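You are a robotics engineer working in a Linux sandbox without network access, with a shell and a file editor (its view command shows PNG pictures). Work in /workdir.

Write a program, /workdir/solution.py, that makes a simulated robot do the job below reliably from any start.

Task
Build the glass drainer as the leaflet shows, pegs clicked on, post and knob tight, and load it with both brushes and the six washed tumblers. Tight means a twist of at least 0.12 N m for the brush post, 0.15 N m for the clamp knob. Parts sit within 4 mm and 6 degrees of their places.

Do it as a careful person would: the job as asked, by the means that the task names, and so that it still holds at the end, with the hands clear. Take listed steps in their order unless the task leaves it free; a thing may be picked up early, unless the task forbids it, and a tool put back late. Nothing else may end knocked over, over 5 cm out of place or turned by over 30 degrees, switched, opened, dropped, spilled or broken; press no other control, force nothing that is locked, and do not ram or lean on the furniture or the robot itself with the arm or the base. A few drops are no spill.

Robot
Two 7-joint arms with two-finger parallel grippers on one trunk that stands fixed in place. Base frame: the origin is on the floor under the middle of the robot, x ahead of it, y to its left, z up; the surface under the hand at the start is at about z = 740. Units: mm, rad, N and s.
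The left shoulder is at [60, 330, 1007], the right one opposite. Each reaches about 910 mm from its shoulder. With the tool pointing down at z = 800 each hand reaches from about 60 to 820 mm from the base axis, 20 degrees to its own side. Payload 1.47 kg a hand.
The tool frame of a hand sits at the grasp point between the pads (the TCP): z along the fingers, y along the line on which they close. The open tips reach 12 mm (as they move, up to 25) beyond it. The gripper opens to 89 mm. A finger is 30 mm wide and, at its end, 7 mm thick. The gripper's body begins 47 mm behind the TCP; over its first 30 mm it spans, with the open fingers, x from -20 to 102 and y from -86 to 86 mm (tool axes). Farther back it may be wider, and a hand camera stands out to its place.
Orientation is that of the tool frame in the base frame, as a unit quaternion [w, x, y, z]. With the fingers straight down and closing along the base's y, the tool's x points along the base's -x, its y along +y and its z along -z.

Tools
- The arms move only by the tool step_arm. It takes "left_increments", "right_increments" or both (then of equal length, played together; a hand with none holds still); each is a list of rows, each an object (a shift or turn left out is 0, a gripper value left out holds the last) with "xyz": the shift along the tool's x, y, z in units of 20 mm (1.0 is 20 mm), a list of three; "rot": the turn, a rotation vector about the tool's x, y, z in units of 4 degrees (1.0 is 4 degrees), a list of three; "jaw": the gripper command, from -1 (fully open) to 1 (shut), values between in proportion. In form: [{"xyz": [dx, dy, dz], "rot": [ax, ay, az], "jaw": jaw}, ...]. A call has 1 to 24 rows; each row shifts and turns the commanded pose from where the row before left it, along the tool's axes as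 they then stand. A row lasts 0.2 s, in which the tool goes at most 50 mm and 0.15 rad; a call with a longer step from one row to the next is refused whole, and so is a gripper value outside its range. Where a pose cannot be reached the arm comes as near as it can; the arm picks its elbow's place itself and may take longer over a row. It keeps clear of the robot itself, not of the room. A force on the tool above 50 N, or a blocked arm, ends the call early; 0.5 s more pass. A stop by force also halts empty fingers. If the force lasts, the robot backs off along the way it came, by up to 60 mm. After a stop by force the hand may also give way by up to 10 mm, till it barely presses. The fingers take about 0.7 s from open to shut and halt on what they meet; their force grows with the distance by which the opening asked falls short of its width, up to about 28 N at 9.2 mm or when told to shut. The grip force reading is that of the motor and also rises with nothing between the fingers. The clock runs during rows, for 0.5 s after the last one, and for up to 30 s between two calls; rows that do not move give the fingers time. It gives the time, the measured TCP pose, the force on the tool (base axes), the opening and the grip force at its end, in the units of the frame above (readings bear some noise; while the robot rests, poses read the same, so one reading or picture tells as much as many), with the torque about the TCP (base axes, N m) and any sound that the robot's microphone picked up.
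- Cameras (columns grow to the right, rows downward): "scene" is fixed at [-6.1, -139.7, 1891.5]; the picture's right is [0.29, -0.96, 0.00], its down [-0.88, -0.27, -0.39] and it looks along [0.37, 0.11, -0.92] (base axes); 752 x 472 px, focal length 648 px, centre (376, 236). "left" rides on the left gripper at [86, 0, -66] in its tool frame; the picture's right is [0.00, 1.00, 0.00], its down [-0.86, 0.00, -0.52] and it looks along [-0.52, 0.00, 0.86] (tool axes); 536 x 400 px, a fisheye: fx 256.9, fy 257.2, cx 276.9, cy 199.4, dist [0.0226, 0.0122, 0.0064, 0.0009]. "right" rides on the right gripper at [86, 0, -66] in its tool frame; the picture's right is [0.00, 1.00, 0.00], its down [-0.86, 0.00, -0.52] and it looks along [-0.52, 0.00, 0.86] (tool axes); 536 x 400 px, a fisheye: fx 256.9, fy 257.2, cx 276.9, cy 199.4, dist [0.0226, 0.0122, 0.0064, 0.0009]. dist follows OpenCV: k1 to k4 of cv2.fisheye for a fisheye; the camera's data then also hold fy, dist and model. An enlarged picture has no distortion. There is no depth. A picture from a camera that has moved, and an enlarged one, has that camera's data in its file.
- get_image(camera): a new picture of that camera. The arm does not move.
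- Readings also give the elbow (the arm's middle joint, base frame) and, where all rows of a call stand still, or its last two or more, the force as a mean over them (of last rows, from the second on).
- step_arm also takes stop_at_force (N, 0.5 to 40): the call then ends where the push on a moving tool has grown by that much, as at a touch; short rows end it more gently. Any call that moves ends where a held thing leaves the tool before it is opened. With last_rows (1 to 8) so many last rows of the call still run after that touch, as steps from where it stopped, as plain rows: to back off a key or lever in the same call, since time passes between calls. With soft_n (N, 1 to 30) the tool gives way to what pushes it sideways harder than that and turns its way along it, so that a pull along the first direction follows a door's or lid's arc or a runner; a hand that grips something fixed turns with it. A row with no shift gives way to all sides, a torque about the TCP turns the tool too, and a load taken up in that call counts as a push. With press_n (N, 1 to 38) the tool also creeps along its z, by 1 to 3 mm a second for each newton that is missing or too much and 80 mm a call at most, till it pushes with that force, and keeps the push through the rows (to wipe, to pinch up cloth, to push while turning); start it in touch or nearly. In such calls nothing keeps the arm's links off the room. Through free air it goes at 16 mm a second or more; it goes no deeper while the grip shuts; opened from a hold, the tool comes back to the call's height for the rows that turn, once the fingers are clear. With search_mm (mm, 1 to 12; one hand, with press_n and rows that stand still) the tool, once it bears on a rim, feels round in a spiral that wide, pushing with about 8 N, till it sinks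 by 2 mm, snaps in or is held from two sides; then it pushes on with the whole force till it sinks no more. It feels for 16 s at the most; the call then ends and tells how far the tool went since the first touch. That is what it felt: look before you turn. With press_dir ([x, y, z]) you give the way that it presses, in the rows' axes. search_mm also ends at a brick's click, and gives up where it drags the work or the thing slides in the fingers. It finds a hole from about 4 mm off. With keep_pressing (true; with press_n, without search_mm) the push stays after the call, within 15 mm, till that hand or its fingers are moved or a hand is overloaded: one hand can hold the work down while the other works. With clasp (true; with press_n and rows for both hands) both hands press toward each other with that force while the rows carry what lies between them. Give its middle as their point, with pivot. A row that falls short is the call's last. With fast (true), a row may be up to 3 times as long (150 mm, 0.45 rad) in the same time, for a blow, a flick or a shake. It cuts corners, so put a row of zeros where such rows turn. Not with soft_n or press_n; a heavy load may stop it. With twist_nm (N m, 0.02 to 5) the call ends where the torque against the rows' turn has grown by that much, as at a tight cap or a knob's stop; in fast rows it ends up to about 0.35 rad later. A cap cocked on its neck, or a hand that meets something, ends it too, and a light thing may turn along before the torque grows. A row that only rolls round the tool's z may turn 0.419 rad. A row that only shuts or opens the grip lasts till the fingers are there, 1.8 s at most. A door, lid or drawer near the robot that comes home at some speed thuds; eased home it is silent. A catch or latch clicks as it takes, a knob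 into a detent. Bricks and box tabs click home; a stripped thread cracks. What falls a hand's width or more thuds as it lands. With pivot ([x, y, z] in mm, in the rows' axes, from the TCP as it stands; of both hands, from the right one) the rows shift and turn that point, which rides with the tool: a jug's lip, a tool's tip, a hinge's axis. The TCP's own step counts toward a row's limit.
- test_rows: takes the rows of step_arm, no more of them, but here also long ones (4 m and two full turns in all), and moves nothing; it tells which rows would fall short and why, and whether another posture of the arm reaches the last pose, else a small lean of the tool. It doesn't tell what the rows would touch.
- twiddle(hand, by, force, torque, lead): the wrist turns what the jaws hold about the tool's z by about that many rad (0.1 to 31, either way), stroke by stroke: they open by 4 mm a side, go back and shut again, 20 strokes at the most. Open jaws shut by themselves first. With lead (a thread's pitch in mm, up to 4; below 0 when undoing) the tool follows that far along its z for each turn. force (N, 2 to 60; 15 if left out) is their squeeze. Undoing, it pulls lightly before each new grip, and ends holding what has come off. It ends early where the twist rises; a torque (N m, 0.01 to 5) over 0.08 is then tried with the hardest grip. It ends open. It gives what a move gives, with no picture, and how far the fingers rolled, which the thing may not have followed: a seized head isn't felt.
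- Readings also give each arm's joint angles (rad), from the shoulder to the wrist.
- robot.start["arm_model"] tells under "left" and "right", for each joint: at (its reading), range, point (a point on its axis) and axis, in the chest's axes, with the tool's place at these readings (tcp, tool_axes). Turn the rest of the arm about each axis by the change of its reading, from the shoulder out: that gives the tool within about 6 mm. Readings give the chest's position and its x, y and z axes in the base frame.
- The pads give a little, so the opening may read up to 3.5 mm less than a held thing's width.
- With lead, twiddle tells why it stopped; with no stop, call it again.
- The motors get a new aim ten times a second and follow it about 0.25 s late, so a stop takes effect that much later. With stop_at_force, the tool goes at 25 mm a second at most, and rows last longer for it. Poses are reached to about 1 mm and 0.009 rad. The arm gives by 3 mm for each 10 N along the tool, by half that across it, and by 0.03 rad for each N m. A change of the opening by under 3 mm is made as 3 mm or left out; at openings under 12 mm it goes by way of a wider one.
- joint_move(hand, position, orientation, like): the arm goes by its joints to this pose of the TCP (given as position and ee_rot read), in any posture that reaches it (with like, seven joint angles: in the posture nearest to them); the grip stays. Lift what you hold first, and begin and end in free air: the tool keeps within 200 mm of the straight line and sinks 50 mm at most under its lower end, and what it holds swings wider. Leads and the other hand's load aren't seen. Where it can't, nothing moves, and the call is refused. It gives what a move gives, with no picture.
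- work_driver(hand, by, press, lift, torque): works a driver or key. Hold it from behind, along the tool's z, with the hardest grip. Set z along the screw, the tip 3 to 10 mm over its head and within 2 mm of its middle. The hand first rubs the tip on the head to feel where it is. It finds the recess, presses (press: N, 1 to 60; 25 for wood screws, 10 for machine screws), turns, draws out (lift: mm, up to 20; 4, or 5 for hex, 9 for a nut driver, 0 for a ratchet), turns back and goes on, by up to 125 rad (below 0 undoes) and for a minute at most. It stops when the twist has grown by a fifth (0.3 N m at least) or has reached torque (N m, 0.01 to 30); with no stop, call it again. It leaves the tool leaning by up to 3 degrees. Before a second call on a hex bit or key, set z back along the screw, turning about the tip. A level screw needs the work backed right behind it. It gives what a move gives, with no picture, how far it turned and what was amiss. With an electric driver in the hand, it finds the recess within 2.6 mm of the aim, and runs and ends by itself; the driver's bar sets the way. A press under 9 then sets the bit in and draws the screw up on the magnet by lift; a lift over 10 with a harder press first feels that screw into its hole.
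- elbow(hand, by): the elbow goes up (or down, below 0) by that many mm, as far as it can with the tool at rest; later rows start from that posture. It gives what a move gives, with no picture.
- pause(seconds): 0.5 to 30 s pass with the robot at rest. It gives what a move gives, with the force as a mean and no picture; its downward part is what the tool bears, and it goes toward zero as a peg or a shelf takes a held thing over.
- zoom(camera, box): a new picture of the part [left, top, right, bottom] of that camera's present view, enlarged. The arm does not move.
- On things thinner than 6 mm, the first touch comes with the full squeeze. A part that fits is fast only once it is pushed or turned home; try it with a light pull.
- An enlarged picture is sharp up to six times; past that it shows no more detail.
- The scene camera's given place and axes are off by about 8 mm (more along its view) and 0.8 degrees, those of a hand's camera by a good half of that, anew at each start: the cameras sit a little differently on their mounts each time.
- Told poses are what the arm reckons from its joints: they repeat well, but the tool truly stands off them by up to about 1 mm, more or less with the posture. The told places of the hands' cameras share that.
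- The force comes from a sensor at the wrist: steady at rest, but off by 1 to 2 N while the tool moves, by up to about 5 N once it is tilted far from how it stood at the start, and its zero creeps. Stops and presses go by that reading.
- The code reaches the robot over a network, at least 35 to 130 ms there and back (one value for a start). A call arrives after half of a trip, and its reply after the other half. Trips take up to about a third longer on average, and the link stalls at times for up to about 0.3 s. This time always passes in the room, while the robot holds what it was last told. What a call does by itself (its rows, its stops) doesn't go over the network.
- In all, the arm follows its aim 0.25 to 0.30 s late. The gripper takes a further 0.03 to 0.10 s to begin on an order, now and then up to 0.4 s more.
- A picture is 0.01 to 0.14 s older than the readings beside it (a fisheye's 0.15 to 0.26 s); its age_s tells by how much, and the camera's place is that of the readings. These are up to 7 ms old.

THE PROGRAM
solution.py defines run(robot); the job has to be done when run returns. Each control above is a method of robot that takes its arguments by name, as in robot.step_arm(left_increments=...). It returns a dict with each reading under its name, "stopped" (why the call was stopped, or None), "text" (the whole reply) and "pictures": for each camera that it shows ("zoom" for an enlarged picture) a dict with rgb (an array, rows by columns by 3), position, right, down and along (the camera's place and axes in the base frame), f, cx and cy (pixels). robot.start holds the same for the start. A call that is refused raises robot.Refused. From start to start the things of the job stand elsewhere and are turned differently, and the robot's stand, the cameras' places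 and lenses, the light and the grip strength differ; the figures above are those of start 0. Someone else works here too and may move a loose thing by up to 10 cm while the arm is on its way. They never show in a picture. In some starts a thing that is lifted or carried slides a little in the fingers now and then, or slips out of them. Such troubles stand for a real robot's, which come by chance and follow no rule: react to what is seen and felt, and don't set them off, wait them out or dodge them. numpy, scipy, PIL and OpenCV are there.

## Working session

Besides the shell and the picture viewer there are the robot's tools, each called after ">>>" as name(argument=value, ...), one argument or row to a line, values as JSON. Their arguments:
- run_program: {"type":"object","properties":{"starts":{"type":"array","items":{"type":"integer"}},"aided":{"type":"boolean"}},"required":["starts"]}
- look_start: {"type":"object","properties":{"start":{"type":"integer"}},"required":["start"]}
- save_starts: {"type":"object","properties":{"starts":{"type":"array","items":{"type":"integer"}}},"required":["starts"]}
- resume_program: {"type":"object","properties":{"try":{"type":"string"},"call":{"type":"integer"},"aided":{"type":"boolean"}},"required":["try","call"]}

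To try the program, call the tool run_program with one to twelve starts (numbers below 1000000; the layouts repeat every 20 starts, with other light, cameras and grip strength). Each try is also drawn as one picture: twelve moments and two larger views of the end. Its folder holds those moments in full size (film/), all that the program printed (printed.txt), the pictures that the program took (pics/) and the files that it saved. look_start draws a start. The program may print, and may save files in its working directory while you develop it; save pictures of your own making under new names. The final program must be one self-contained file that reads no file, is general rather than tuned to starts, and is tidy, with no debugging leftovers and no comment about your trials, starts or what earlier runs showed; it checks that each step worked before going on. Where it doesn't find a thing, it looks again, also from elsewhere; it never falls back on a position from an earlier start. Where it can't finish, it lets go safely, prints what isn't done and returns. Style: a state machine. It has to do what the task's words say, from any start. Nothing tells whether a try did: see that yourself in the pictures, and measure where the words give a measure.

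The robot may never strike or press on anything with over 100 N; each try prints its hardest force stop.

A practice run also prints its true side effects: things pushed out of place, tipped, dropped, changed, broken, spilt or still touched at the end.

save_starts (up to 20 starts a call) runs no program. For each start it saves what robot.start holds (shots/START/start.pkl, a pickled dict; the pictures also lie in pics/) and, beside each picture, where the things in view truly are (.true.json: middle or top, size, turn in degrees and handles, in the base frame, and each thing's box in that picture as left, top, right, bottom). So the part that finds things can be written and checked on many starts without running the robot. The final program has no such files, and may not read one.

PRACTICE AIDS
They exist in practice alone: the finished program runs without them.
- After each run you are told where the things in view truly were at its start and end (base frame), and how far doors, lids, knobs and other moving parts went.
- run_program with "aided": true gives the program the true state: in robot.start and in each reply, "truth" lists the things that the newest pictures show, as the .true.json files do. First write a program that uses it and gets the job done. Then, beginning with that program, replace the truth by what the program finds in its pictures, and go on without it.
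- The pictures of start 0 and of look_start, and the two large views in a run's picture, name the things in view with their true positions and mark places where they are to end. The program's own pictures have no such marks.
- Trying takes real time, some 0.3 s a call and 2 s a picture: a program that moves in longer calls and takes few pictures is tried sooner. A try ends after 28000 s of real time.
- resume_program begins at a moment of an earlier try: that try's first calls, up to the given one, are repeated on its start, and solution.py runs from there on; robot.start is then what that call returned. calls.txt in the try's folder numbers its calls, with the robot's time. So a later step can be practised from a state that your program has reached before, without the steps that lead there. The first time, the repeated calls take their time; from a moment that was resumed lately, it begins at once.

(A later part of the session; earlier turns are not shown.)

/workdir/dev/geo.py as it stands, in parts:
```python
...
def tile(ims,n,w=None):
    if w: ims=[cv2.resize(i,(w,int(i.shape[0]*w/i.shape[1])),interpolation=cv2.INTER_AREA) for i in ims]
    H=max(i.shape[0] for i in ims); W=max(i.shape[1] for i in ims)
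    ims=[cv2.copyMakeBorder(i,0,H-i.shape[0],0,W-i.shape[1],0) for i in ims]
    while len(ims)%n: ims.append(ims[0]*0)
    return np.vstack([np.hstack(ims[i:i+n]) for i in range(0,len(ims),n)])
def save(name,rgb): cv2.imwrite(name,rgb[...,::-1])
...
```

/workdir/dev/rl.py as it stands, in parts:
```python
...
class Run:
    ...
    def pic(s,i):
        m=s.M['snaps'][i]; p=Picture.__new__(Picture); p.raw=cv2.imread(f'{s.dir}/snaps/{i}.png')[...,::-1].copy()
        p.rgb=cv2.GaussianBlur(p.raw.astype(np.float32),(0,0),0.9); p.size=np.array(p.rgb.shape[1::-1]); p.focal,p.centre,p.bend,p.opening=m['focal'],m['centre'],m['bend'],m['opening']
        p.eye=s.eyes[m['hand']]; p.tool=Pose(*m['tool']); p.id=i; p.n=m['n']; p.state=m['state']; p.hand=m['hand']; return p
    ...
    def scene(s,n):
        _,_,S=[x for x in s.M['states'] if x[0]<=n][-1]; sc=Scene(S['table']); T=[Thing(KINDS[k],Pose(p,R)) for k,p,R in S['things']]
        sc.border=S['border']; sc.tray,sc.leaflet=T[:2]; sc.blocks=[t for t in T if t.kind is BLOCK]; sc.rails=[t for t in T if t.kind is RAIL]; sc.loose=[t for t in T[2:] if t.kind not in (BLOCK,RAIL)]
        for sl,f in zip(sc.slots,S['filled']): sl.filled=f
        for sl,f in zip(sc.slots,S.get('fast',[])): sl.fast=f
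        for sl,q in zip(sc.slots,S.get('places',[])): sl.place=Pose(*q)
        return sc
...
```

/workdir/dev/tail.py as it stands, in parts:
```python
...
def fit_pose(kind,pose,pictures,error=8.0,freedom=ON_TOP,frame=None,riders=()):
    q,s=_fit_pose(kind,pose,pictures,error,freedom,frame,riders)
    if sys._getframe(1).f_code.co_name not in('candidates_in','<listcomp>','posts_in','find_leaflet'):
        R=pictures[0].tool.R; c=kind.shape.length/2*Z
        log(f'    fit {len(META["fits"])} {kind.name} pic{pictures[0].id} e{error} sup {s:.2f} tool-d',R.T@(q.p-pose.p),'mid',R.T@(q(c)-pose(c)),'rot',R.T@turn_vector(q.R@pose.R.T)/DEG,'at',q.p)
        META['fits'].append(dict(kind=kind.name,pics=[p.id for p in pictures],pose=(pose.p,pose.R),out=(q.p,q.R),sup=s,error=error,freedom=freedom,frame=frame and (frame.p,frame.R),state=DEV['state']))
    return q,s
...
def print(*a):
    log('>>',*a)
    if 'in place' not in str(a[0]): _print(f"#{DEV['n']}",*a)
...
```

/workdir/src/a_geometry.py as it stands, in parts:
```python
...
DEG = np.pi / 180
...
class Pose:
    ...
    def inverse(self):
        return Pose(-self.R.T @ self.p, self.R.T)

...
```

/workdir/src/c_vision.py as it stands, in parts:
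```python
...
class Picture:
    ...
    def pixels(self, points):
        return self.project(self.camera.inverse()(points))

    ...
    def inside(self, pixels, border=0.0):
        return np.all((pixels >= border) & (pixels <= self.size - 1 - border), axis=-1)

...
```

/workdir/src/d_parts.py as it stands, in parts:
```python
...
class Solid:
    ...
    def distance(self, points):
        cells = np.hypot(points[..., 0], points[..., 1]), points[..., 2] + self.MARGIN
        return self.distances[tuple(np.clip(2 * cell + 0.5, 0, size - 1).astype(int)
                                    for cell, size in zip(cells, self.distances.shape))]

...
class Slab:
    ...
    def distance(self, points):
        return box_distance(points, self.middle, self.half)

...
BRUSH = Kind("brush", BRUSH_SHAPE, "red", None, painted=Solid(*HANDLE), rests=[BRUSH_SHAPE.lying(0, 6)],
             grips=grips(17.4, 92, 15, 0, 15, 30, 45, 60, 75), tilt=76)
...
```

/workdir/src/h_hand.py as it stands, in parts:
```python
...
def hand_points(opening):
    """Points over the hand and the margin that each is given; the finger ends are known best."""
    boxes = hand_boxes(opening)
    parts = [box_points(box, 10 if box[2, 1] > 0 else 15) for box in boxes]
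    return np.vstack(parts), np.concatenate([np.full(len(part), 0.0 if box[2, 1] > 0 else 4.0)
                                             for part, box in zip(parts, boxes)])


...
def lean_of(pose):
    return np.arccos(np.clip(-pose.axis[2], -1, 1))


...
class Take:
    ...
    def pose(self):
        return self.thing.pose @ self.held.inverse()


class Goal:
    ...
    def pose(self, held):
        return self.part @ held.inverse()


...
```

```bash
cd /workdir && ls runs | tail -22; grep -n "found\|>>\|!!" runs/027_start58/log.txt | cut -c1-420 | head -50
```

```text
015_start34
015_start35
015_start36
015_start37
015_start38
015_start39
015_start40
016_start20
017_start20
018_start20
019_start41
021_start41
022_start41
023_start41
024_start9
025_start9
026_start42
026_start55
026_start56
027_start43
027_start46
027_start58
22:   found pos(380,-269,746):1.00/0.71 kno(284,469,740):0.86/0.98 cup(290,88,740):0.87/0.85 bru(616,-135,740):0.77/0.92 peg_(383,-385,761):0.74/0.94 peg_(296,-273,761):0.70/0.99 bru(445,-173,740):0.78/0.88 cup(296,205,740):0.82/0.83 peg_(520,-173,761):0.72/0.94 pla(371,448,753):0.75/0.86 peg_(554,-364,761):0.73/0.88 peg_(600,-217,761):0.70/0.89 peg_(287,-117,761):0.70/0.84 gre(457,431,740):0.63/0.84 gre(460,340,740)
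120:>> the peg has slid in the fingers
224:!! setback the right arm did not get there: stopped in row 17 (right hand): the held thing left the tool; the commanded pose is now the measured one
225:>> setback in carry: the right arm did not get there: stopped in row 17 (right hand): the held thing left the tool; the commanded pose is now the measured one
236:   found pos(380,-270,746):1.00/0.70 kno(285,470,740):0.87/1.00 cup(290,88,740):0.85/0.88 bru(445,-172,740):0.77/0.93 peg_(296,-273,761):0.71/0.97 pla(371,449,753):0.76/0.87 cup(296,205,740):0.77/0.85 peg_(288,-117,761):0.71/0.89 gre(457,431,740):0.64/0.89 gre(460,340,740):0.67/0.84 gre(551,338,740):0.64/0.85 bru_(620,-141,750):0.79/0.67 cle(512,530,740):0.58/0.60 cle(695,293,740):0.51/0.60 cle(651,459,740):0.55/
250:>> the peg has slid in the fingers
254:>> the peg has slid in the fingers
369:>> the peg has slid in the fingers
398:!! setback the left arm did not get there: out of reach
399:>> setback in set_down: the left arm did not get there: out of reach
411:   found pos(380,-269,746):1.00/0.72 kno(285,470,740):0.88/1.00 peg(300,-39,740):0.74/1.00 bru(445,-172,740):0.81/0.90 cup(296,205,740):0.80/0.86 cup(290,88,740):0.86/0.78 bru_(621,-139,750):0.80/0.81 pla(371,448,753):0.75/0.85 gre(461,341,740):0.65/0.86 gre(457,431,740):0.63/0.87 gre(551,337,740):0.65/0.78 cle(512,527,740):0.63/0.66 cle(695,293,740):0.56/0.52 cle(649,457,740):0.56/0.50 blo(380,-209,740):0.77/0.8
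450:>> TEST DROP cup at [292.  87. 817.]
451:!! setback test drop
452:>> setback in carry: test drop
463:   found pos(380,-269,746):1.00/0.72 kno(284,470,740):0.87/1.00 bru(445,-172,740):0.80/0.93 cup(289,89,740):0.84/0.84 cup(296,205,740):0.79/0.88 pla(371,448,753):0.74/0.83 bru_(620,-140,750):0.81/0.74 gre(460,341,740):0.66/0.83 gre(551,338,740):0.64/0.84 gre(457,431,740):0.64/0.85 cle(510,526,740):0.62/0.73 cle(648,456,740):0.55/0.57 cle(694,292,740):0.54/0.56 blo(380,-209,740):0.77/0.79
574:>> post tightened to 0.26 N m
591:>> TEST DROP plate at [370. 456. 884.]
592:!! setback test drop
593:>> setback in carry: test drop
606:   found kno(284,470,740):0.87/1.00 bru(445,-172,740):0.77/0.94 pla(370,451,753):0.74/0.89 bru_(621,-140,750):0.80/0.70 gre(551,338,740):0.64/0.87 gre(457,431,740):0.64/0.86 gre(460,341,740):0.67/0.80 cle(513,529,740):0.58/0.59 cle(695,293,740):0.52/0.61 cle(651,459,740):0.56/0.54 blo(380,-209,740):0.83/0.84
644:>> TEST DROP knob at [308. 435. 826.]
645:!! setback test drop
646:>> setback in carry: test drop
657:   found kno(292,459,740):0.89/1.00 bru(445,-172,740):0.80/0.90 bru_(620,-139,750):0.80/0.72 gre(457,431,740):0.65/0.87 gre(461,340,740):0.63/0.87 gre(551,338,740):0.65/0.77 cle(510,526,740):0.61/0.66 cle(648,456,740):0.55/0.63 cle(695,293,740):0.55/0.53 blo(380,-209,740):0.84/0.81
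725:>> knob tightened to 0.22 N m
733:>> the plate's holes are 1.7 mm off their places
749:>> TEST DROP brush at [ 452. -126.  932.]
750:!! setback test drop
751:>> setback in carry: test drop
763:   found bru(447,-159,740):0.79/0.93 bru_(620,-140,750):0.80/0.78 gre(461,341,740):0.64/0.84 gre(457,431,740):0.65/0.82 gre(551,338,740):0.65/0.82 cle(510,526,740):0.62/0.70 cle(648,456,740):0.56/0.58 cle(695,293,740):0.55/0.55 blo(380,-209,740):0.84/0.82
791:!! setback no brush is to be had
792:>> setback in choose: no brush is to be had
802:   found gre(458,431,740):0.65/0.86 bru_(620,-140,750):0.80/0.69 gre(551,338,740):0.64/0.83 gre(460,341,740):0.66/0.78 cle(512,530,740):0.59/0.57 cle(695,293,740):0.52/0.57 cle(651,459,740):0.57/0.50 blo(380,-209,740):0.84/0.80
804:!! setback no brush is to be had
805:>> setback in choose: no brush is to be had
816:   found bru_(620,-140,750):0.80/0.70 gre(461,341,740):0.64/0.85 gre(457,431,740):0.65/0.82 cle(511,526,740):0.62/0.76 gre(551,338,740):0.64/0.73 cle(649,456,740):0.55/0.64 cle(695,293,740):0.54/0.58 blo(380,-209,740):0.85/0.81
818:!! setback no brush is to be had
819:>> setback in choose: no brush is to be had
828:   found bru_(621,-139,750):0.80/0.73 gre(457,431,740):0.64/0.88 gre(461,341,740):0.63/0.85 gre(551,338,740):0.65/0.77 cle(512,527,740):0.62/0.66 cle(649,456,740):0.55/0.59 cle(695,293,740):0.55/0.53 blo(380,-209,740):0.85/0.87
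830:!! setback no brush is to be had
831:>> setback in choose: no brush is to be had
836:>> not done: 1 x brush, 3 x green tumbler, 3 x clear tumbler
```

```bash
cd /workdir && cat dev/rl.py dev/lg.py dev/fake.py dev/ed.py dev/all20.sh
```

```text
from lib import *
from t2 import over
KINDS={k.name:k for k in (TRAY,LEAFLET,BLOCK,RAIL,PEG,CUP,POST,PLATE,KNOB,BRUSH,GREEN,CLEAR)}
class Run:
    def __init__(s,pat):
        s.dir=sorted(glob.glob('/workdir/runs/'+pat+'*'))[-1]; s.M=pickle.load(open(s.dir+'/meta.pkl','rb')); s.eyes={}
        for h,e in s.M['eyes'].items():
            E=Eye.__new__(Eye); E.told,E.mount,E.table=Pose(*e[:2]),Pose(*e[2:4]),e[4]; s.eyes[h]=E
    def pic(s,i):
        m=s.M['snaps'][i]; p=Picture.__new__(Picture); p.raw=cv2.imread(f'{s.dir}/snaps/{i}.png')[...,::-1].copy()
        p.rgb=cv2.GaussianBlur(p.raw.astype(np.float32),(0,0),0.9); p.size=np.array(p.rgb.shape[1::-1]); p.focal,p.centre,p.bend,p.opening=m['focal'],m['centre'],m['bend'],m['opening']
        p.eye=s.eyes[m['hand']]; p.tool=Pose(*m['tool']); p.id=i; p.n=m['n']; p.state=m['state']; p.hand=m['hand']; return p
    def fit(s,i):
        f=s.M['fits'][i]; return KINDS[f['kind']],Pose(*f['pose']),Pose(*f['out']),[s.pic(j) for j in f['pics']],f
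    def show(s,i,k=1.5):
        kind,a,b,P,f=s.fit(i); im=over(P[0],[Thing(kind,b)],k); cv2.putText(im,f"{i} {kind.name} {f['state']} {f['sup']:.2f}",(5,15),0,0.5,(255,255,255),1); return im
    def scene(s,n):
        _,_,S=[x for x in s.M['states'] if x[0]<=n][-1]; sc=Scene(S['table']); T=[Thing(KINDS[k],Pose(p,R)) for k,p,R in S['things']]
        sc.border=S['border']; sc.tray,sc.leaflet=T[:2]; sc.blocks=[t for t in T if t.kind is BLOCK]; sc.rails=[t for t in T if t.kind is RAIL]; sc.loose=[t for t in T[2:] if t.kind not in (BLOCK,RAIL)]
        for sl,f in zip(sc.slots,S['filled']): sl.filled=f
        for sl,f in zip(sc.slots,S.get('fast',[])): sl.fast=f
        for sl,q in zip(sc.slots,S.get('places',[])): sl.place=Pose(*q)
        return sc
if __name__=='__main__':
    R=Run(sys.argv[1]); ims=[R.show(int(i),1.2) for i in sys.argv[2:]]; save('/workdir/tmp/a.png',tile(ims,min(3,int(np.ceil(len(ims)**0.5)))))
import sys,re,glob
d=sorted(glob.glob('/workdir/runs/'+sys.argv[1]+'*'))[-1]; a,b=int(sys.argv[2]),int(sys.argv[3]); pat=sys.argv[4] if len(sys.argv)>4 else '.'; n=0
for l in open(d+'/log.txt'):
    m=re.search(r'#(\d+)',l); n=int(m[1]) if m else n
    l=re.sub(r'stopped in row (\d+) \(\w+ hand\): the force on the tool changed.*',r'STOP\1',l); l=l.replace('stopped in row ','STOP'); l=re.sub(r"\{'stop_at_force': ([\d.]+)\}",'guard',l); l=re.sub(r' +',' ',l).replace('[ ','[').replace(' ]',']').rstrip()
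    if a<=n<=b and re.search(pat,l): print(l[:int(sys.argv[5]) if len(sys.argv)>5 else 230])
from lib import *
import time,types
KINDS={k.name:k for k in (TRAY,LEAFLET,BLOCK,RAIL,PEG,CUP,POST,PLATE,KNOB,BRUSH,GREEN,CLEAR)}
class Kin(FakeRobot):
    def __init__(s,n):
        super().__init__(n); s.r=dict(s.start); l=Link(s); s.A={h:Arm(l,h) for h in('left','right')}; s.aim={h:s.A[h].pose for h in s.A}; s.q={h:s.A[h].joints for h in s.A}; s.rows=0; s.slack=9
    def out(s,text=''):
        for h in s.A:
            x,y,z,w=Rotation.from_matrix(s.aim[h].R).as_quat(); s.r.update({h+'_position':s.aim[h].p,h+'_ee_rot':[w,x,y,z],h+'_joint angles':s.q[h]})
        return dict(s.r,stopped=None,text=text)
    def step_arm(s,**k):
        for h in s.A:
            for row in k.get(h+'_increments',[]):
                s.aim[h]=s.aim[h]@Pose(np.array(row.get('xyz',[0,0,0]))*20,turn(np.array(row.get('rot',[0,0,0]))*4*DEG)); s.rows+=1
                s.q[h],short=s.A[h].chain.solve(s.q[h],s.aim[h]); s.slack=min(s.slack,s.A[h].chain.slack(s.q[h]))
                if 'jaw' in row: s.r[h+'_width']=(1-row['jaw'])/2*89
        return s.out()
    def joint_move(s,hand,position,orientation,like):
        w,x,y,z=orientation; s.aim[hand]=Pose(position,Rotation.from_quat([x,y,z,w]).as_matrix()); s.q[hand]=np.array(like); return s.out()
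def load_scene(sc,n):
    sc.table,sc.border,T=pickle.load(open(f'/workdir/data/g7_{n}.pkl','rb')); T=[Thing(KINDS[k],Pose(p,R)) for k,p,R in T]
    sc.tray,sc.leaflet=T[:2]; sc.blocks=[t for t in T if t.kind is BLOCK]; sc.rails=[t for t in T if t.kind is RAIL]; sc.loose=[t for t in T[2:] if t.kind not in (BLOCK,RAIL)]
def dry(n,verbose=False):
    rb=Kin(n); J=Job(rb); sc=J.scene; t0=time.time()
    for h in J.hands: J.park(h)
    load_scene(sc,n); log=[]; worst=(0,'')
    for i in range(34):
        try:
            rb.slack=9
            if J.choose()!=J.approach: break
            h,take,goal=J.hand,J.take,J.goal; th=take.thing; gp=goal.pose(take.held)
            tag=f"{th.kind.name[:3]}{h.name[0].upper()}{take.grip.pitch/DEG:.0f}"+('' if goal.slot else '^' if goal.part.axis[2]>0.8 else '_')
            c2=J.planner.rate(h,gp,take.grip.width+LET_GO,25); take.cost=J.planner.rate(h,take.pose,take.opening,25); log.append(tag.replace('R0','R').replace('L0','L'))
            worst=max(worst,(round(take.cost),tag+' take'),(round(c2),tag+' put'))
            if verbose: print(tag,th.pose.p,round(take.cost),'->',gp.p,round(c2),'lean',round(lean_of(take.pose)/DEG),round(lean_of(gp)/DEG),f'{time.time()-t0:.0f}')
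            J.travel(h,take.pose.shifted(rise_over(th,take.pose)*Z),take.opening); h.move(take.pose); h.grip(take.grip.width)
            sc.loose.remove(th); h.load,h.load_width=Thing(th.kind,take.held),take.grip.width
            J.travel(h,gp.shifted(goal.approach*Z))
            if goal.slot: h.move(gp); J.release(); pose=J.planner.viewpoint(h,sc.seat(J.slot).p,300,bearing(h.aim.R[:,0]),10*DEG); pose and J.travel(h,pose,89); log[-1]+='' if pose else '?'
            else: J.set_down()
            tw=h.twist(h.joints,h.aim); log[-1]+=f'(tw{tw:.1f})' if tw>1.3 else ''
            if rb.slack<0.05: log[-1]+=f'(slack{rb.slack:.2f})'
        except Setback as e:
            log.append(f'!!{e}!!'); break
    print(n,f't{time.time()-t0:.0f} rows{rb.rows}',' '.join(log),worst,flush=True)
    return J
if __name__=='__main__':
    for n in sys.argv[1:]: dry(int(n),len(sys.argv)==2)
import os; os.chdir('/workdir')
def sub(f,a,b):
    import glob; f=glob.glob(f'src/{f}*')[0] if len(f)==1 else f
    s=open(f).read(); assert s.count(a)==1,(f,a,s.count(a)); open(f,'w').write(s.replace(a,b))
export OMP_NUM_THREADS=1; cd /workdir/dev; (python $1 0 1 2 3 4 5 6 7 8 9 > ../tmp/o1.txt 2>&1 & python $1 10 11 12 13 14 15 16 17 18 19 > ../tmp/o2.txt 2>&1; wait); cat ../tmp/o[12].txt
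```

```bash
cd /workdir && grep -n "plan" runs/027_start58/log.txt | head -12 | cut -c1-160; sed -n 196,236p runs/027_start58/log.txt | cut -c1-240
```

```text
24:   plan right pitch 85 [ 553.7 -364.3  761. ] -> [ 549.3 -389.2  748. ] table
41:   plan right pitch 0 [ 549.5 -389.3  740.1] -> [487.4 -34.8 750.9] slot
65:   plan right pitch 78 [ 383.3 -385.   761. ] -> [ 447.1 -388.7  748. ] table
83:   plan right pitch 0 [ 447.3 -388.7  740.1] -> [463.3  44.3 750.9] slot
109:   plan right pitch 105 [ 520.  -173.3  761. ] -> [ 489.6 -280.   760.8] table
130:   plan right pitch 78 [ 490.5 -315.3  761. ] -> [ 517.1 -353.7  748. ] table
148:   plan right pitch 0 [ 517.3 -354.2  740.1] -> [440.1 122.3 750.9] slot
173:   plan right pitch 120 [ 599.9 -217.3  761. ] -> [ 526.1 -253.7  760.8] table
191:   plan right pitch 78 [ 526.  -253.6  761. ] -> [ 552.1 -283.7  748. ] table
214:   plan right pitch 0 [ 552.2 -284.1  740.1] -> [569.9 -10.  750.8] slot
238:   plan right pitch -12 [570.1 -13.5 750.9] -> [569.8  -9.3 751.6] slot
264:   plan right pitch 0 [ 553.5 -208.5  740.1] -> [569.8  -9.3 751.6] slot
  #166 t334 1 R  [ 567.4 -238.   822.7] w 36.0 F [-0.3  1.3  0.4]   
  #167 t337 11 R {'stop_at_force': 4.0} [ 567.  -238.2  771.2] w 36.0 F [-0.3  1.1  0.5]   
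  #168 t338 1 R  [ 567.  -238.6  771.3] w 13.7 F [-0.2  0.6  0.7]   
== carry #168 t338 real554 peg
  #169 t343 24 R  [ 554.4 -287.6  830.6] w 13.7 F [ 0.2  0.5 -1.1]   
  #170 t344 2 R  [ 554.1 -287.5  815.1] w 13.7 F [ 0.2  0.5 -0.4]   
    fit 21 peg pic33 e3 sup 0.00 tool-d [0. 0. 0.] mid [0. 0. 0.] rot [0. 0. 0.] at [ 551.5 -283.7  772.7]
    fit 22 peg pic33 e9 sup 0.00 tool-d [0. 0. 0.] mid [0. 0. 0.] rot [0. 0. 0.] at [ 551.5 -283.7  772.7]
    fit 23 peg pic33 e18 sup 0.00 tool-d [0. 0. 0.] mid [0. 0. 0.] rot [0. 0. 0.] at [ 551.5 -283.7  772.7]
== set_down #172 t346 real566 peg
  #173 t346 1 R  [ 554.3 -287.8  800.3] w 13.7 F [ 0.2  0.4 -0.9]   
  #174 t348 4 R {'stop_at_force': 3} [ 554.6 -288.1  792.7] w 13.7 F [ 0.4  0.7 -0.1]  stopped in row 4  
  #175 t349 1 R  [ 554.6 -288.1  792.6] w 35.5 F [ 0.3  0.4 -0.6]   
  #176 t350 5 R  [ 554.6 -287.8  849.1] w 35.5 F [ 0.3  0.5 -0.7]   
== choose #176 t350 real575 peg
  #177 t357 24 R  [ 488.9 -670.2 1039.9] w 35.5 F [ 0.1 -0.1 -0.1]   
  #178 t358 1 R  [ 489.  -669.9 1039.8] w 35.5 F [-0.3  0.1 -0.2]   
  #179 t359 joint_move R  [ 490.1 -670.1 1039.7] w 35.5 F [-0.4  0.1 -0.1]   
   plan right pitch 0 [ 552.2 -284.1  740.1] -> [569.9 -10.  750.8] slot
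== approach #179 t359 real584 peg
  #180 t362 13 R  [ 552.4 -283.4  847. ] w 35.5 F [-0.4  0.2  0.4]   
    fit 24 peg pic34 e10 sup 1.00 tool-d [-0.4 -2.1 -0. ] mid [-0.4 -2.1 -0. ] rot [ 0.  -0.   0.4] at [ 551.8 -282.   740.1]
== pick #182 t364 real590 peg
  #183 t365 1 R  [ 551.5 -282.4  834.8] w 35.5 F [-0.3  0.  -0.2]   
  #184 t368 11 R {'stop_at_force': 4.0} [ 551.5 -282.2  781.5] w 35.5 F [-0.3  0.1  0.3]   
  #185 t369 1 R  [ 551.6 -282.2  781.6] w 13.7 F [-0.2  0.   0.5]   
== carry #185 t369 real596 peg
  #186 t372 18 R  [569.1 -10.7 837.9] w 0.0 F [ 0.5 -0.4  0. ]  stopped in row 17 
!! setback the right arm did not get there: stopped in row 17 (right hand): the held thing left the tool; the commanded pose is now the measured one
>> setback in carry: the right arm did not get there: stopped in row 17 (right hand): the held thing left the tool; the commanded pose is now the measured one
== recover #186 t372 real604 peg
  #187 t374 1 R  [569.3 -10.7 837.8] w 28.1 F [-0.2 -0.1 -0.1]   
== survey #187 t374 real606 peg
  #188 t378 18 R  [ 489.3 -670.4 1040.2] w 28.1 F [-0.5 -0.1  0. ]   
  #189 t380 11 L  [ 349.   317.9 1079.6] w 88.8 F [0.6 0.3 0.4]   
  #193 t384 6 L  [ 479.5  246.7 1079.9] w 88.8 F [0.5 0.1 0.4]   
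  #197 t388 8 L  [ 701.   407.5 1068.5] w 88.8 F [0.2 0.2 1.1]   
  #201 t392 10 L  [ 429.6  527.  1061. ] w 88.8 F [ 0.4 -0.1  1.4]   
  #205 t395 8 L  [ 489.8  669.9 1039.6] w 88.8 F [0.8 0.3 0.9]   
    fit 25 tray pic35 e3 sup 1.00 tool-d [ 0.  -0.8 -0.7] mid [ 0.  -0.8 -0.7] rot [-0.  -0.   0.1] at [492.7  98.2 740.8]
   found pos(380,-270,746):1.00/0.70 kno(285,470,740):0.87/1.00 cup(290,88,740):0.85/0.88 bru(445,-172,740):0.77/0.93 peg_(296,-273,761):0.71/0.97 pla(371,449,753):0.76/0.87 cup(296,205,740):0.77/0.85 peg_(288,-117,761):0.71/0.89 gre(457,43
```

```bash
cd /workdir/dev && cat > q3.py <<'E'
from rl import *
R=Run('027_start58'); sc=R.scene(30)
b=[t for t in sc.loose if t.kind is BRUSH and t.pose.p[0]>600][0]
sc2=R.scene(400); b2=[t for t in sc2.loose if t.kind is BRUSH and t.pose.p[0]>600][0]
print(b.pose.p,b2.pose.p,b2.pose.axis)
for i in range(12,40):
    p=R.pic(i); px=p.pixels(b.middle)
    if p.inside(px): print(i,p.n,p.state,p.hand,px,round(fit_pose(BRUSH,b.pose,[p],6)[1],2),round(fit_pose(BRUSH,b2.pose,[p],6)[1],2))
E
python q3.py; python lg.py 027_start58 100 180 . 170
```

```text
 #100 t217 1 R [463.4 44.7 794.1] w 27.1 F [-0.3 0.4 -0.4]
 #101 t219 5 R [463.4 44. 849.7] w 27.6 F [-0.3 0.2 -0.4]
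== choose #101 t219 real355 peg
 plan right pitch 105 [520. -173.3 761.] -> [489.6 -280. 760.8] table
== approach #101 t219 real360 peg
 #102 t226 16 R [542.1 -153.3 821.7] w 35.3 F [-0.1 0. -0.2]
 fit 10 peg pic22 e10 sup 0.98 tool-d [-0.9 -0.1 0.] mid [-0.9 -0.2 0.] rot [-0. 0. -0.2] at [519.2 -173.8 761.]
== pick #104 t227 real370 peg
 #105 t228 1 R [541.5 -152.2 818.5] w 35.5 F [-0.3 0. 0.]
 #106 t231 10 R guard [541.3 -152.3 771.6] w 35.5 F [-0.5 -0.1 -0.1]
 #107 t232 1 R [541.3 -152.4 771.4] w 13.9 F [-0.4 -0.1 -0.1]
== carry #107 t232 real376 peg
 #108 t237 19 R [520. -279. 797.1] w 13.9 F [-0.7 0.3 -0.3]
 fit 11 peg pic23 e3 sup 1.00 tool-d [-0.6 -0.2 3.8] mid [0. -0.2 0.9] rot [0.1 6.1 -0.1] at [488.8 -279.2 783.1]
>> the peg has slid in the fingers
== carry #110 t238 real391 peg
 #111 t243 9 R [521.5 -315.1 796.] w 13.9 F [-0.3 0.4 -0.3]
 fit 12 peg pic24 e3 sup 1.00 tool-d [0.3 -0. 0.] mid [0.3 -0.1 -0.3] rot [0. 0.7 -0.] at [489.2 -315.2 785.3]
== set_down #113 t244 real402 peg
 #114 t245 1 R [523.2 -314.9 781.4] w 13.9 F [-0.2 0. -0.6]
 #115 t246 4 R guard [523.1 -315.1 773.6] w 13.9 F [-0.2 0.3 0.2] STOP4
 #116 t247 1 R [523.1 -315.1 773.5] w 35.5 F [-0.2 0.3 -0.4]
 #117 t249 5 R [522.9 -314.5 832.2] w 35.5 F [-0.6 0.4 -0.3]
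== choose #117 t249 real409 peg
 plan right pitch 78 [490.5 -315.3 761.] -> [517.1 -353.7 748.] table
== approach #117 t249 real411 peg
 #118 t252 6 R [532.4 -315. 834.1] w 35.5 F [-0.3 0.6 -0.1]
 fit 13 peg pic25 e10 sup 0.73 tool-d [0.5 -7.8 -0.3] mid [0.4 -5. -0.2] rot [2.6 -0. 5.] at [491.1 -307.5 761.]
== pick #120 t253 real417 peg
 #121 t254 4 R [533. -311.6 822.6] w 35.5 F [-0.2 0.9 -0.4]
 #122 t257 11 R guard [532.6 -311.4 771.2] w 35.5 F [-0.2 0.5 -0.4]
 #123 t258 1 R [532.6 -311.3 771.2] w 13.9 F [0.1 0.6 0.1]
== carry #123 t258 real424 peg
 #124 t264 24 R [519.5 -357.6 830.3] w 13.9 F [-0.1 0.8 -1.4]
 #125 t265 4 R [519.2 -357.5 815.2] w 13.9 F [0.3 0.4 -1.]
 fit 14 peg pic26 e3 sup 1.00 tool-d [-0.9 0.1 1.9] mid [-1.1 -0. 1.1] rot [-0. 1.7 -0.3] at [516.4 -352.5 770.8]
== set_down #127 t266 real438 peg
 #128 t267 1 R [519.1 -357.9 802.9] w 13.9 F [0.2 0.5 -1.2]
 #129 t269 4 R guard [519.3 -358.1 792.] w 13.9 F [-0.1 0.7 -0.1] STOP4
 #130 t270 1 R [519.3 -358.1 792.] w 35.5 F [0.1 0.6 -0.6]
 #131 t272 5 R [519.3 -357.4 849.6] w 35.5 F [0. 0.5 -1.]
== choose #131 t272 real447 peg
 plan right pitch 0 [517.3 -354.2 740.1] -> [440.1 122.3 750.9] slot
== approach #131 t272 real448 peg
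 #132 t278 24 R [517.6 -353.8 847.2] w 35.5 F [-0.7 0.1 -0.1]
 fit 15 peg pic27 e10 sup 1.00 tool-d [0.9 0.3 0.] mid [0.9 0.3 0.] rot [0. 0. -0.1] at [518.3 -354.5 740.1]
== pick #134 t279 real458 peg
 #135 t280 1 R [518.4 -353.9 835.] w 35.5 F [-0.4 -0.1 0.1]
 #136 t283 11 R guard [518.1 -353.8 781.4] w 35.5 F [-0.4 0. 0.1]
 #137 t284 1 R [518.1 -353.9 781.5] w 13.9 F [-0.2 0.1 0.3]
== carry #137 t284 real463 peg
 #138 t290 24 R [439.2 122.7 923.9] w 13.9 F [-0.6 0.2 -0.4]
 #139 t291 6 R [438.8 121.5 831.6] w 13.9 F [-0.2 -0.1 -0.4]
 fit 16 peg pic28 e3 sup 1.00 tool-d [-0.5 -0.8 0.4] mid [-0.4 -0.6 0.4] rot [0.3 -0.1 -0.] at [438.8 121.6 790.1]
== insert #141 t293 real481 peg
 fit 17 tray pic29 e3 sup 1.00 tool-d [0. 0.2 0.1] mid [0. 0.2 0.1] rot [0. -0. -0.1] at [492.6 97.4 740.]
 #143 t294 4 R [440.7 123.2 819.5] w 13.9 F [-0.5 -0.1 -0.1]
 #144 t296 8 R guard [440.2 122.5 802.7] w 13.9 F [-0.6 -0.8 1.] STOP6
 #145 t297 4 R {'press_n': 5} [440.4 122.8 801.6] w 13.9 F [-0.8 -1.7 3.8]
 gap peg 5N before 10.1 after 9.0 off [0.3 0.3]
== click #145 t297 real491 peg
 #146 t299 7 R {'press_n': 18} [440.1 122.9 793.5] w 13.9 F [-4.9 -8.4 16.9] heard: snap
 gap peg 18N before 9.0 after 0.9 off [-0. 0.4]
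== release #146 t299 real495 peg
 #147 t301 1 R [440. 122.9 793.5] w 27.6 F [-0.3 0.2 -0.2]
 #148 t303 5 R [440.4 122.6 849.2] w 27.6 F [-0.4 -0.1 -0.2]
== choose #148 t303 real500 peg
 plan right pitch 120 [599.9 -217.3 761.] -> [526.1 -253.7 760.8] table
== approach #148 t303 real503 peg
 #149 t311 24 R [598. -217.9 829.5] w 63.6 F [0. -0.3 -0.2]
 #150 t312 2 R [597.7 -218.4 823.4] w 63.6 F [-0.2 -0.3 -0.4]
 fit 18 peg pic30 e10 sup 1.00 tool-d [-0.1 9.1 -0.1] mid [-0.3 6. -0.1] rot [1.7 -0. -6.4] at [600.5 -226.5 761.]
== pick #152 t313 real515 peg
 #153 t315 4 R [597.7 -226.1 820.5] w 63.6 F [-0.3 -0.2 -0.3]
 #154 t317 10 R guard [598.2 -226.5 774.3] w 63.6 F [-0.5 -0.5 -0.5]
 #155 t319 1 R [597.9 -226.7 774.2] w 38.9 F [-0.6 -0.3 -0.2]
== carry #155 t319 real521 peg
 #156 t322 13 R [523.3 -254.2 798.5] w 38.9 F [-0.2 -0.2 -0.4]
 fit 19 peg pic31 e3 sup 1.00 tool-d [-0.4 -0.2 1.1] mid [-0. -0.3 0.5] rot [0.1 1.4 -0.1] at [525.7 -253.4 784.4]
== set_down #158 t323 real529 peg
 #159 t324 1 R [523.9 -254.1 785.2] w 38.9 F [-0.4 0.1 -0.6]
 #160 t326 4 R guard [523.9 -254.3 775.2] w 38.9 F [-0.3 -0.3 0.] STOP4
 #161 t327 1 R [523.9 -254.2 775.2] w 60.7 F [-0.1 -0.3 0.1]
 #162 t328 5 R [524.2 -254.4 833.3] w 61.2 F [-0.4 -0.6 0.]
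== choose #162 t328 real538 peg
 plan right pitch 78 [526. -253.6 761.] -> [552.1 -283.7 748.] table
== approach #162 t328 real539 peg
 #163 t332 8 R [566. -239.1 834.] w 36.0 F [0. 1.1 0.1]
 fit 20 peg pic32 e10 sup 0.73 tool-d [1.9 -0.3 -1.] mid [1.9 -0.2 -1.] rot [0.1 -0. 0.3] at [527.8 -252.6 761.]
== pick #165 t333 real546 peg
 #166 t334 1 R [567.4 -238. 822.7] w 36.0 F [-0.3 1.3 0.4]
 #167 t337 11 R guard [567. -238.2 771.2] w 36.0 F [-0.3 1.1 0.5]
 #168 t338 1 R [567. -238.6 771.3] w 13.7 F [-0.2 0.6 0.7]
== carry #168 t338 real554 peg
 #169 t343 24 R [554.4 -287.6 830.6] w 13.7 F [0.2 0.5 -1.1]
 #170 t344 2 R [554.1 -287.5 815.1] w 13.7 F [0.2 0.5 -0.4]
 fit 21 peg pic33 e3 sup 0.00 tool-d [0. 0. 0.] mid [0. 0. 0.] rot [0. 0. 0.] at [551.5 -283.7 772.7]
 fit 22 peg pic33 e9 sup 0.00 tool-d [0. 0. 0.] mid [0. 0. 0.] rot [0. 0. 0.] at [551.5 -283.7 772.7]
 fit 23 peg pic33 e18 sup 0.00 tool-d [0. 0. 0.] mid [0. 0. 0.] rot [0. 0. 0.] at [551.5 -283.7 772.7]
== set_down #172 t346 real566 peg
 #173 t346 1 R [554.3 -287.8 800.3] w 13.7 F [0.2 0.4 -0.9]
 #174 t348 4 R guard [554.6 -288.1 792.7] w 13.7 F [0.4 0.7 -0.1] STOP4
 #175 t349 1 R [554.6 -288.1 792.6] w 35.5 F [0.3 0.4 -0.6]
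 #176 t350 5 R [554.6 -287.8 849.1] w 35.5 F [0.3 0.5 -0.7]
== choose #176 t350 real575 peg
 #177 t357 24 R [488.9 -670.2 1039.9] w 35.5 F [0.1 -0.1 -0.1]
 #178 t358 1 R [489. -669.9 1039.8] w 35.5 F [-0.3 0.1 -0.2]
 #179 t359 joint_move R [490.1 -670.1 1039.7] w 35.5 F [-0.4 0.1 -0.1]
 plan right pitch 0 [552.2 -284.1 740.1] -> [569.9 -10. 750.8] slot
== approach #179 t359 real584 peg
 #180 t362 13 R [552.4 -283.4 847.] w 35.5 F [-0.4 0.2 0.4]
 fit 24 peg pic34 e10 sup 1.00 tool-d [-0.4 -2.1 -0.] mid [-0.4 -2.1 -0.] rot [0. -0. 0.4] at [551.8 -282. 740.1]Traceback (most recent call last):
  File "/workdir/dev/q3.py", line 2, in <module>
    R=Run('027_start58'); sc=R.scene(30)
                             ~~~~~~~^^^^
  File "/workdir/dev/rl.py", line 19, in scene
    sc.border=S['border']; sc.tray,sc.leaflet=T[:2]; sc.blocks=[t for t in T if t.kind is BLOCK]; sc.rails=[t for t in T if t.kind is RAIL]; sc.loose=[t for t in T[2:] if t.kind not in (BLOCK,RAIL)]
                           ^^^^^^^^^^^^^^^^^^
ValueError: not enough values to unpack (expected 2, got 0)
```

```bash
cd /workdir/dev && sed -i 's/R.scene(30)/R.scene(100)/' q3.py && python q3.py && python - <<'E'
from rl import *
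R=Run('027_start58')
ims=[cv2.resize(R.pic(i).raw,(536,400)) for i in (30,31,32,33,34,29)]
save('/workdir/tmp/a.png',tile(ims,3))
E
```

```text
[ 616.21 -135.    740.09] [ 620.2  -139.5   750.49] [ 0.66 -0.76  0.  ]
21 95 insert right [362.9  387.95] 0.0 0.0
22 104 approach right [394.54 121.98] 0.53 0.67
30 152 approach right [113.56 223.28] 0.29 0.73
34 182 approach right [ 21.58 133.04] 0.27 0.61
37 195 survey left [482.   159.15] 0.31 0.85
38 196 survey right [205.18 150.75] 0.19 0.86
39 199 survey left [502.29 348.38] 0.65 0.75
```

View /workdir/tmp/a.png

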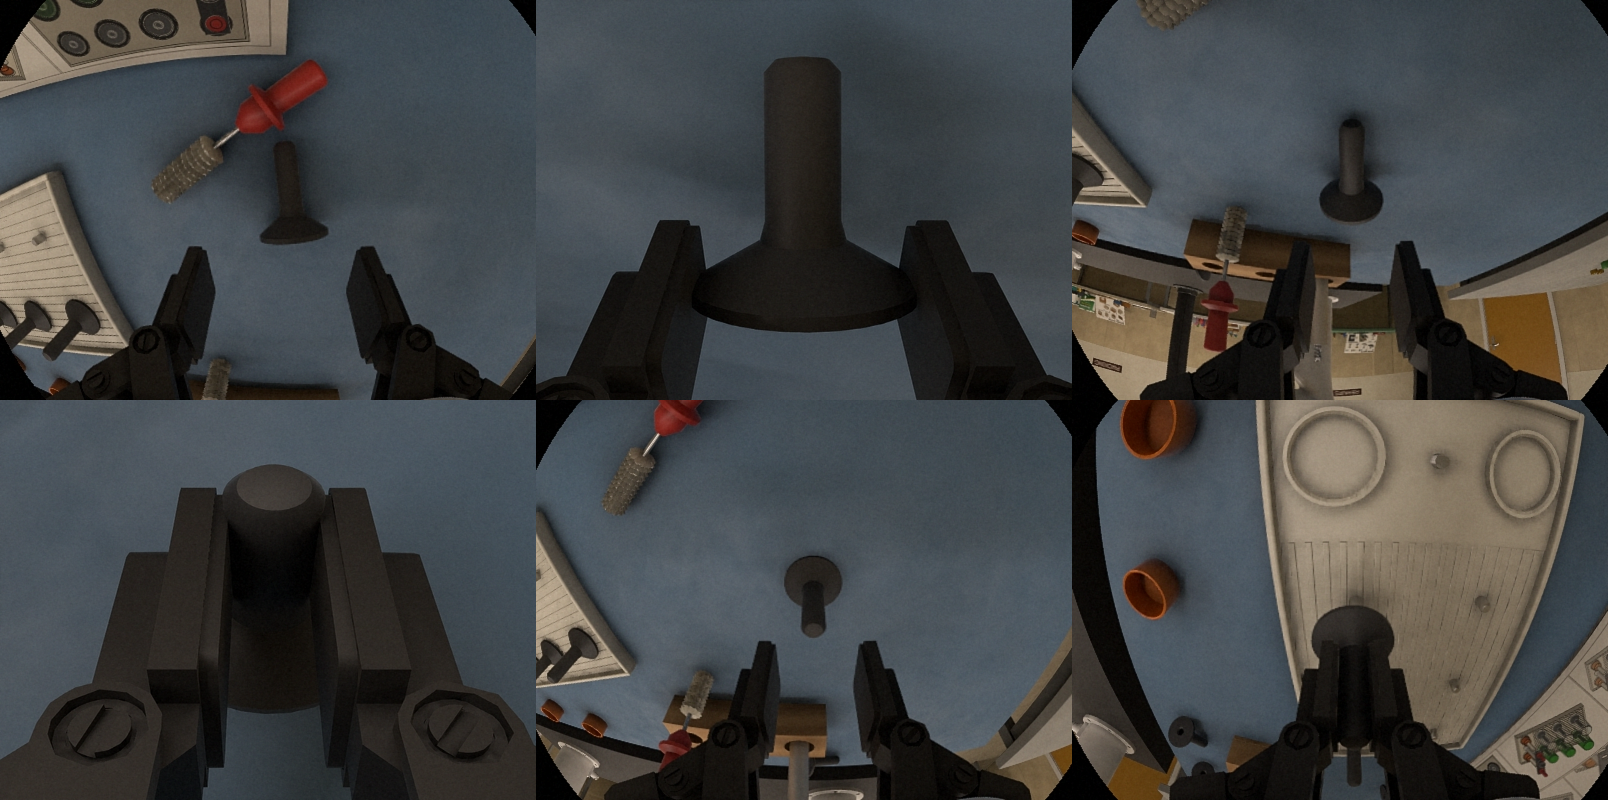

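```bash
cd /workdir/dev && rm -f ../tmp/*.png; python - <<'E'
from rl import *
R=Run('027_start58')
ims=[cv2.resize(R.pic(i).raw,(536,400)) for i in (15,17,21,22,25,27)]
save('/workdir/tmp/a.png',tile(ims,3))
E
python lg.py 027_start58 20 100 'plan|#\d+ t\d+ \d+ R|joint' 120
```

```text
 #31 t61 19 R [502.4 30.1 1039.3] w 88.8 F [-0.3 -0.7 -0.1]
 #34 t68 24 R [382.9 -28.6 807.1] w 88.8 F [-0.2 -0.6 -0.2]
 #35 t70 9 R [493.1 116.8 1050.8] w 88.8 F [-0.3 -0.5 -0.2]
 #38 t78 24 R [555.4 -458.7 911.2] w 88.8 F [-0.5 -0.4 0.]
 #39 t80 8 R [492.4 -669.6 1038.3] w 88.8 F [-0.3 -0.3 -0.1]
 #40 t82 joint_move R [490.5 -669.6 1039.9] w 88.8 F [-0.1 -0.4 -0.1]
 plan right pitch 85 [553.7 -364.3 761.] -> [549.3 -389.2 748.] table
 #41 t116 16 R [572.6 -330.4 834.] w 35.5 F [-0.2 0.1 0.]
 #44 t119 1 R [571.3 -331.5 821.4] w 35.5 F [-0.7 0.2 0.]
 #45 t122 11 R guard [571.5 -331.4 770.4] w 35.5 F [-0.3 0.2 0.1]
 #46 t122 1 R [571.6 -331.5 770.5] w 13.9 F [0. 0.1 0.2]
 #47 t127 21 R [548.6 -393.2 812.7] w 13.9 F [0.6 -0.2 -1.5]
 #50 t129 1 R [549.1 -393.7 797.5] w 13.9 F [0.6 -0.4 -1.3]
 #51 t131 4 R guard [548.8 -393.5 787.8] w 13.9 F [0.4 -0.3 -0.9] STOP4
 #52 t132 1 R [548.8 -393.5 787.8] w 35.5 F [0.4 -0.5 -1.3]
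 #53 t134 5 R [548.6 -393.7 847.4] w 35.5 F [0. -0.4 -1.4]
 plan right pitch 0 [549.5 -389.3 740.1] -> [487.4 -34.8 750.9] slot
 #54 t139 21 R [548.9 -389. 846.9] w 35.5 F [-0.2 -0.4 -0.3]
 #57 t141 1 R [550.5 -386. 833.9] w 35.5 F [-0.4 -0.4 -0.6]
 #58 t144 11 R guard [550.6 -385.7 781.7] w 35.5 F [-0.4 -0.7 -0.1]
 #59 t145 1 R [550.7 -385.6 781.7] w 13.9 F [-0.2 -0.8 -0.3]
 #60 t149 20 R [488.8 -34.9 828.9] w 13.9 F [-0.3 -0.7 -0.3]
 #64 t152 4 R [488.2 -34.5 820.] w 13.9 F [-0.4 -0.2 -0.5]
 #65 t154 8 R guard [487.7 -34.3 802.1] w 13.9 F [-0.7 -1. 1.9] STOP7
 #66 t156 4 R {'press_n': 5} [487.5 -34.4 801.5] w 13.9 F [-1.6 -1.6 3.8]
 #67 t158 7 R {'press_n': 18} [488. -34.4 793.9] w 13.9 F [-7.9 -6.5 19.] heard: snap
 #68 t159 1 R [488. -34.5 794.] w 27.6 F [-0.1 -0.3 -0.2]
 #69 t161 5 R [487.2 -34.5 849.] w 27.6 F [-0.3 -0.3 -0.2]
 plan right pitch 78 [383.3 -385. 761.] -> [447.1 -388.7 748.] table
 #70 t167 21 R [421. -369.3 826.4] w 35.5 F [-0.4 0.7 0.3]
 #73 t170 1 R [421.4 -370.1 821.7] w 35.5 F [-0.1 0.5 0.2]
 #74 t172 11 R guard [420.6 -370.2 770.8] w 35.5 F [-0.3 0.5 0.3]
 #75 t173 1 R [420.6 -370.3 771.7] w 13.9 F [-0.3 0.7 0.3]
 #76 t179 24 R [449.8 -392.6 830.] w 13.9 F [0.4 0.3 -0.7]
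 #77 t180 2 R [449.6 -392.8 814.9] w 13.9 F [0.3 0.2 -0.8]
 #80 t182 1 R [450. -393.1 799.3] w 13.9 F [0.2 0.4 -0.9]
 #81 t184 4 R guard [449.6 -392.9 790.6] w 13.9 F [-0.1 0.1 -0.3] STOP4
 #82 t185 1 R [449.5 -392.8 790.6] w 35.5 F [0.3 0.1 -0.8]
 #83 t186 5 R [449.4 -392.6 849.] w 35.5 F [0.2 0. -0.6]
 plan right pitch 0 [447.3 -388.7 740.1] -> [463.3 44.3 750.9] slot
 #84 t192 24 R [446.7 -388.5 854.6] w 35.5 F [-0.6 -0.2 0.1]
 #85 t193 2 R [447.3 -388.3 846.9] w 35.5 F [-0.4 -0.3 -0.1]
 #88 t196 1 R [448.7 -388.5 834.9] w 35.5 F [-0.4 -0.3 0.3]
 #89 t198 11 R guard [448.1 -388.7 781.7] w 35.5 F [-0.4 -0.1 -0.1]
 #90 t199 1 R [448.1 -388.7 781.6] w 13.7 F [-0.5 0.1 -0.2]
 #91 t205 24 R [462.6 38.2 921.1] w 13.7 F [-0.1 -0.2 -1.]
 #92 t207 8 R [462.2 43.3 830.6] w 13.7 F [-0.4 -0.2 -0.4]
 #96 t210 4 R [463.9 44.2 818.2] w 13.7 F [-0.3 0. -0.4]
 #97 t212 8 R guard [463.1 45.2 803.] w 13.7 F [-0.3 0. 0.1] STOP6
 #98 t213 4 R {'press_n': 5} [463.1 45.2 801.] w 13.7 F [-1. 0.7 4.3]
 #99 t215 7 R {'press_n': 18} [463.4 45. 794.1] w 13.7 F [-5.3 -5.1 17.4] heard: snap
 #100 t217 1 R [463.4 44.7 794.1] w 27.1 F [-0.3 0.4 -0.4]
```

View /workdir/tmp/a.png

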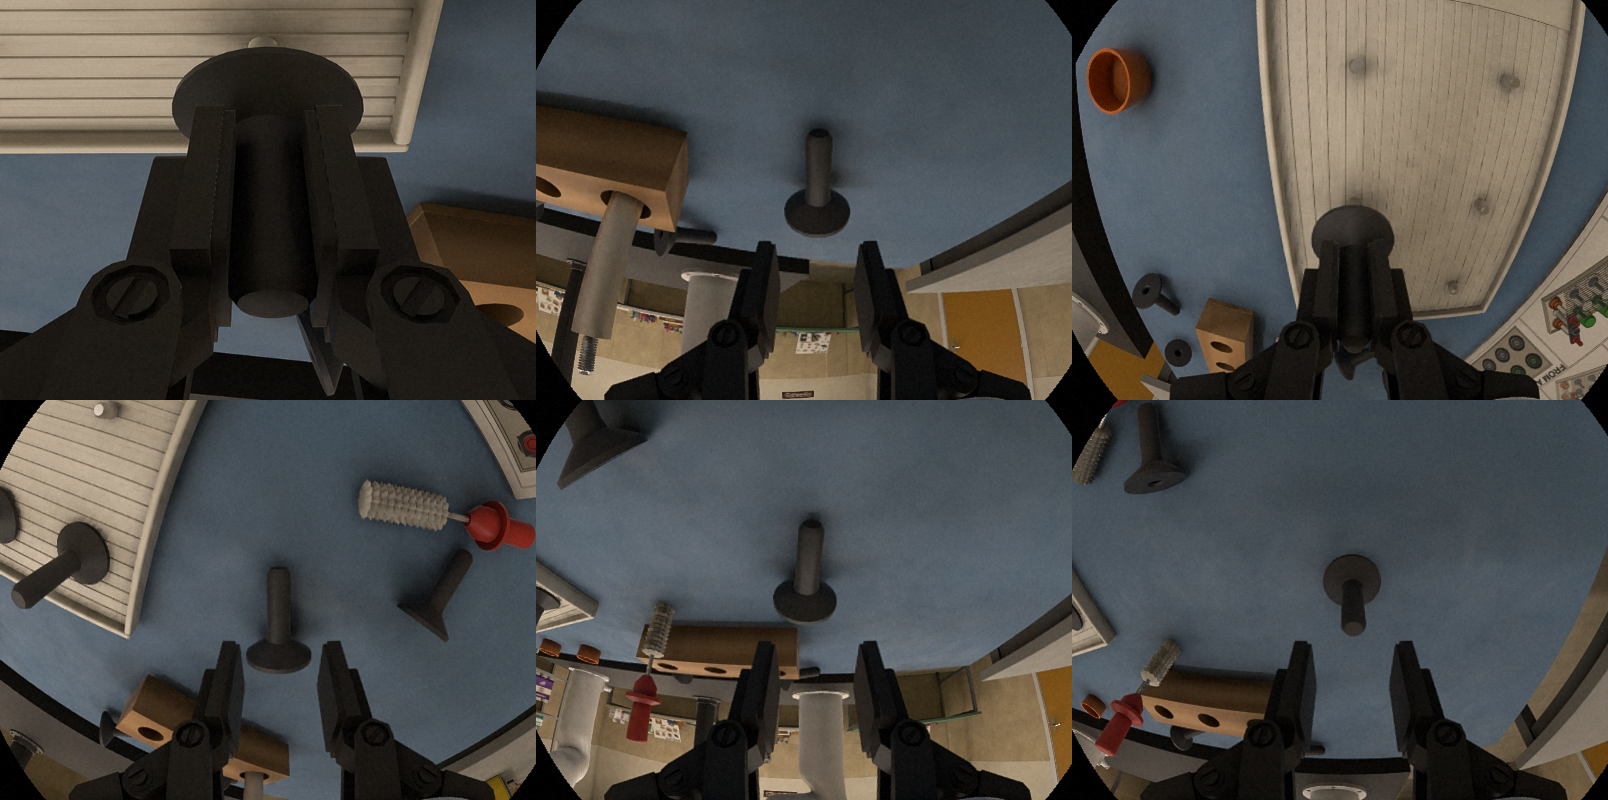

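```bash
cd /workdir/dev && cat > q3.py <<'E'
from rl import *
R=Run('027_start58'); sc=R.scene(101)
b=[t for t in sc.loose if t.kind is BRUSH and t.pose.p[0]>600][0]
p=R.pic(22); T=p.tool; print(T.p,T.R.round(2),lean_of(T)/DEG)
for z in (821,810,800,790,780,771):
    t=Pose([541.3,-152.3,z],T.R)
    pts,m=hand_points(36); d=b.distance(t(pts)); i=d.argmin(); print(z,d[i].round(1),pts[i], 'brush top in tool',t.inverse()(b.pose(121*Z)).round(), 'collar',t.inverse()(b.pose(85*Z)).round())
T2=R.pic(23).tool; print(T2.p,T2.R.round(2))
E
python q3.py; ls /workdir/runs/027_start58/film | head -20; sed -n 95,112p /workdir/runs/027_start58/calls.txt | cut -c1-150
```

```text
[ 542.2 -153.3  821.9] [[ 0.73  0.69 -0.  ]
 [ 0.68 -0.73 -0.01]
 [-0.01  0.   -1.  ]] 0.5615088158734798
821 27.0 [ 70.  13. -60.] brush top in tool [ 66.  39. -41.] collar [66. 39. -5.]
810 19.9 [ 70.  13. -60.] brush top in tool [ 66.  39. -52.] collar [ 66.  39. -16.]
800 17.5 [ 70.  13. -60.] brush top in tool [ 66.  39. -62.] collar [ 66.  39. -26.]
790 17.5 [ 70.  13. -60.] brush top in tool [ 66.  39. -72.] collar [ 66.  39. -36.]
780 17.0 [ 70.  13. -60.] brush top in tool [ 66.  39. -82.] collar [ 66.  39. -46.]
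771 11.7 [ 70.  13. -60.] brush top in tool [ 66.  39. -91.] collar [ 66.  39. -55.]
[ 520.2 -279.   797.3] [[ 1.   -0.   -0.01]
 [-0.   -1.   -0.  ]
 [-0.01  0.   -1.  ]]
00_0s.png
01_43s.png
02_116s.png
03_158s.png
04_231s.png
05_328s.png
06_467s.png
07_653s.png
08_986s.png
09_1154s.png
10_1382s.png
11_1558s.png
95 208.9 s get_image
96 210.3 s step_arm
97 212.1 s step_arm
98 213.4 s step_arm
99 215.4 s step_arm
100 217.2 s step_arm
101 218.8 s step_arm
102 226.2 s step_arm
103 227.4 s pause
104 227.4 s get_image
105 228.4 s step_arm
106 231.0 s step_arm
107 232.2 s step_arm
108 236.6 s step_arm
109 237.8 s pause
110 237.9 s zoom
111 242.6 s step_arm
112 243.9 s pause
```

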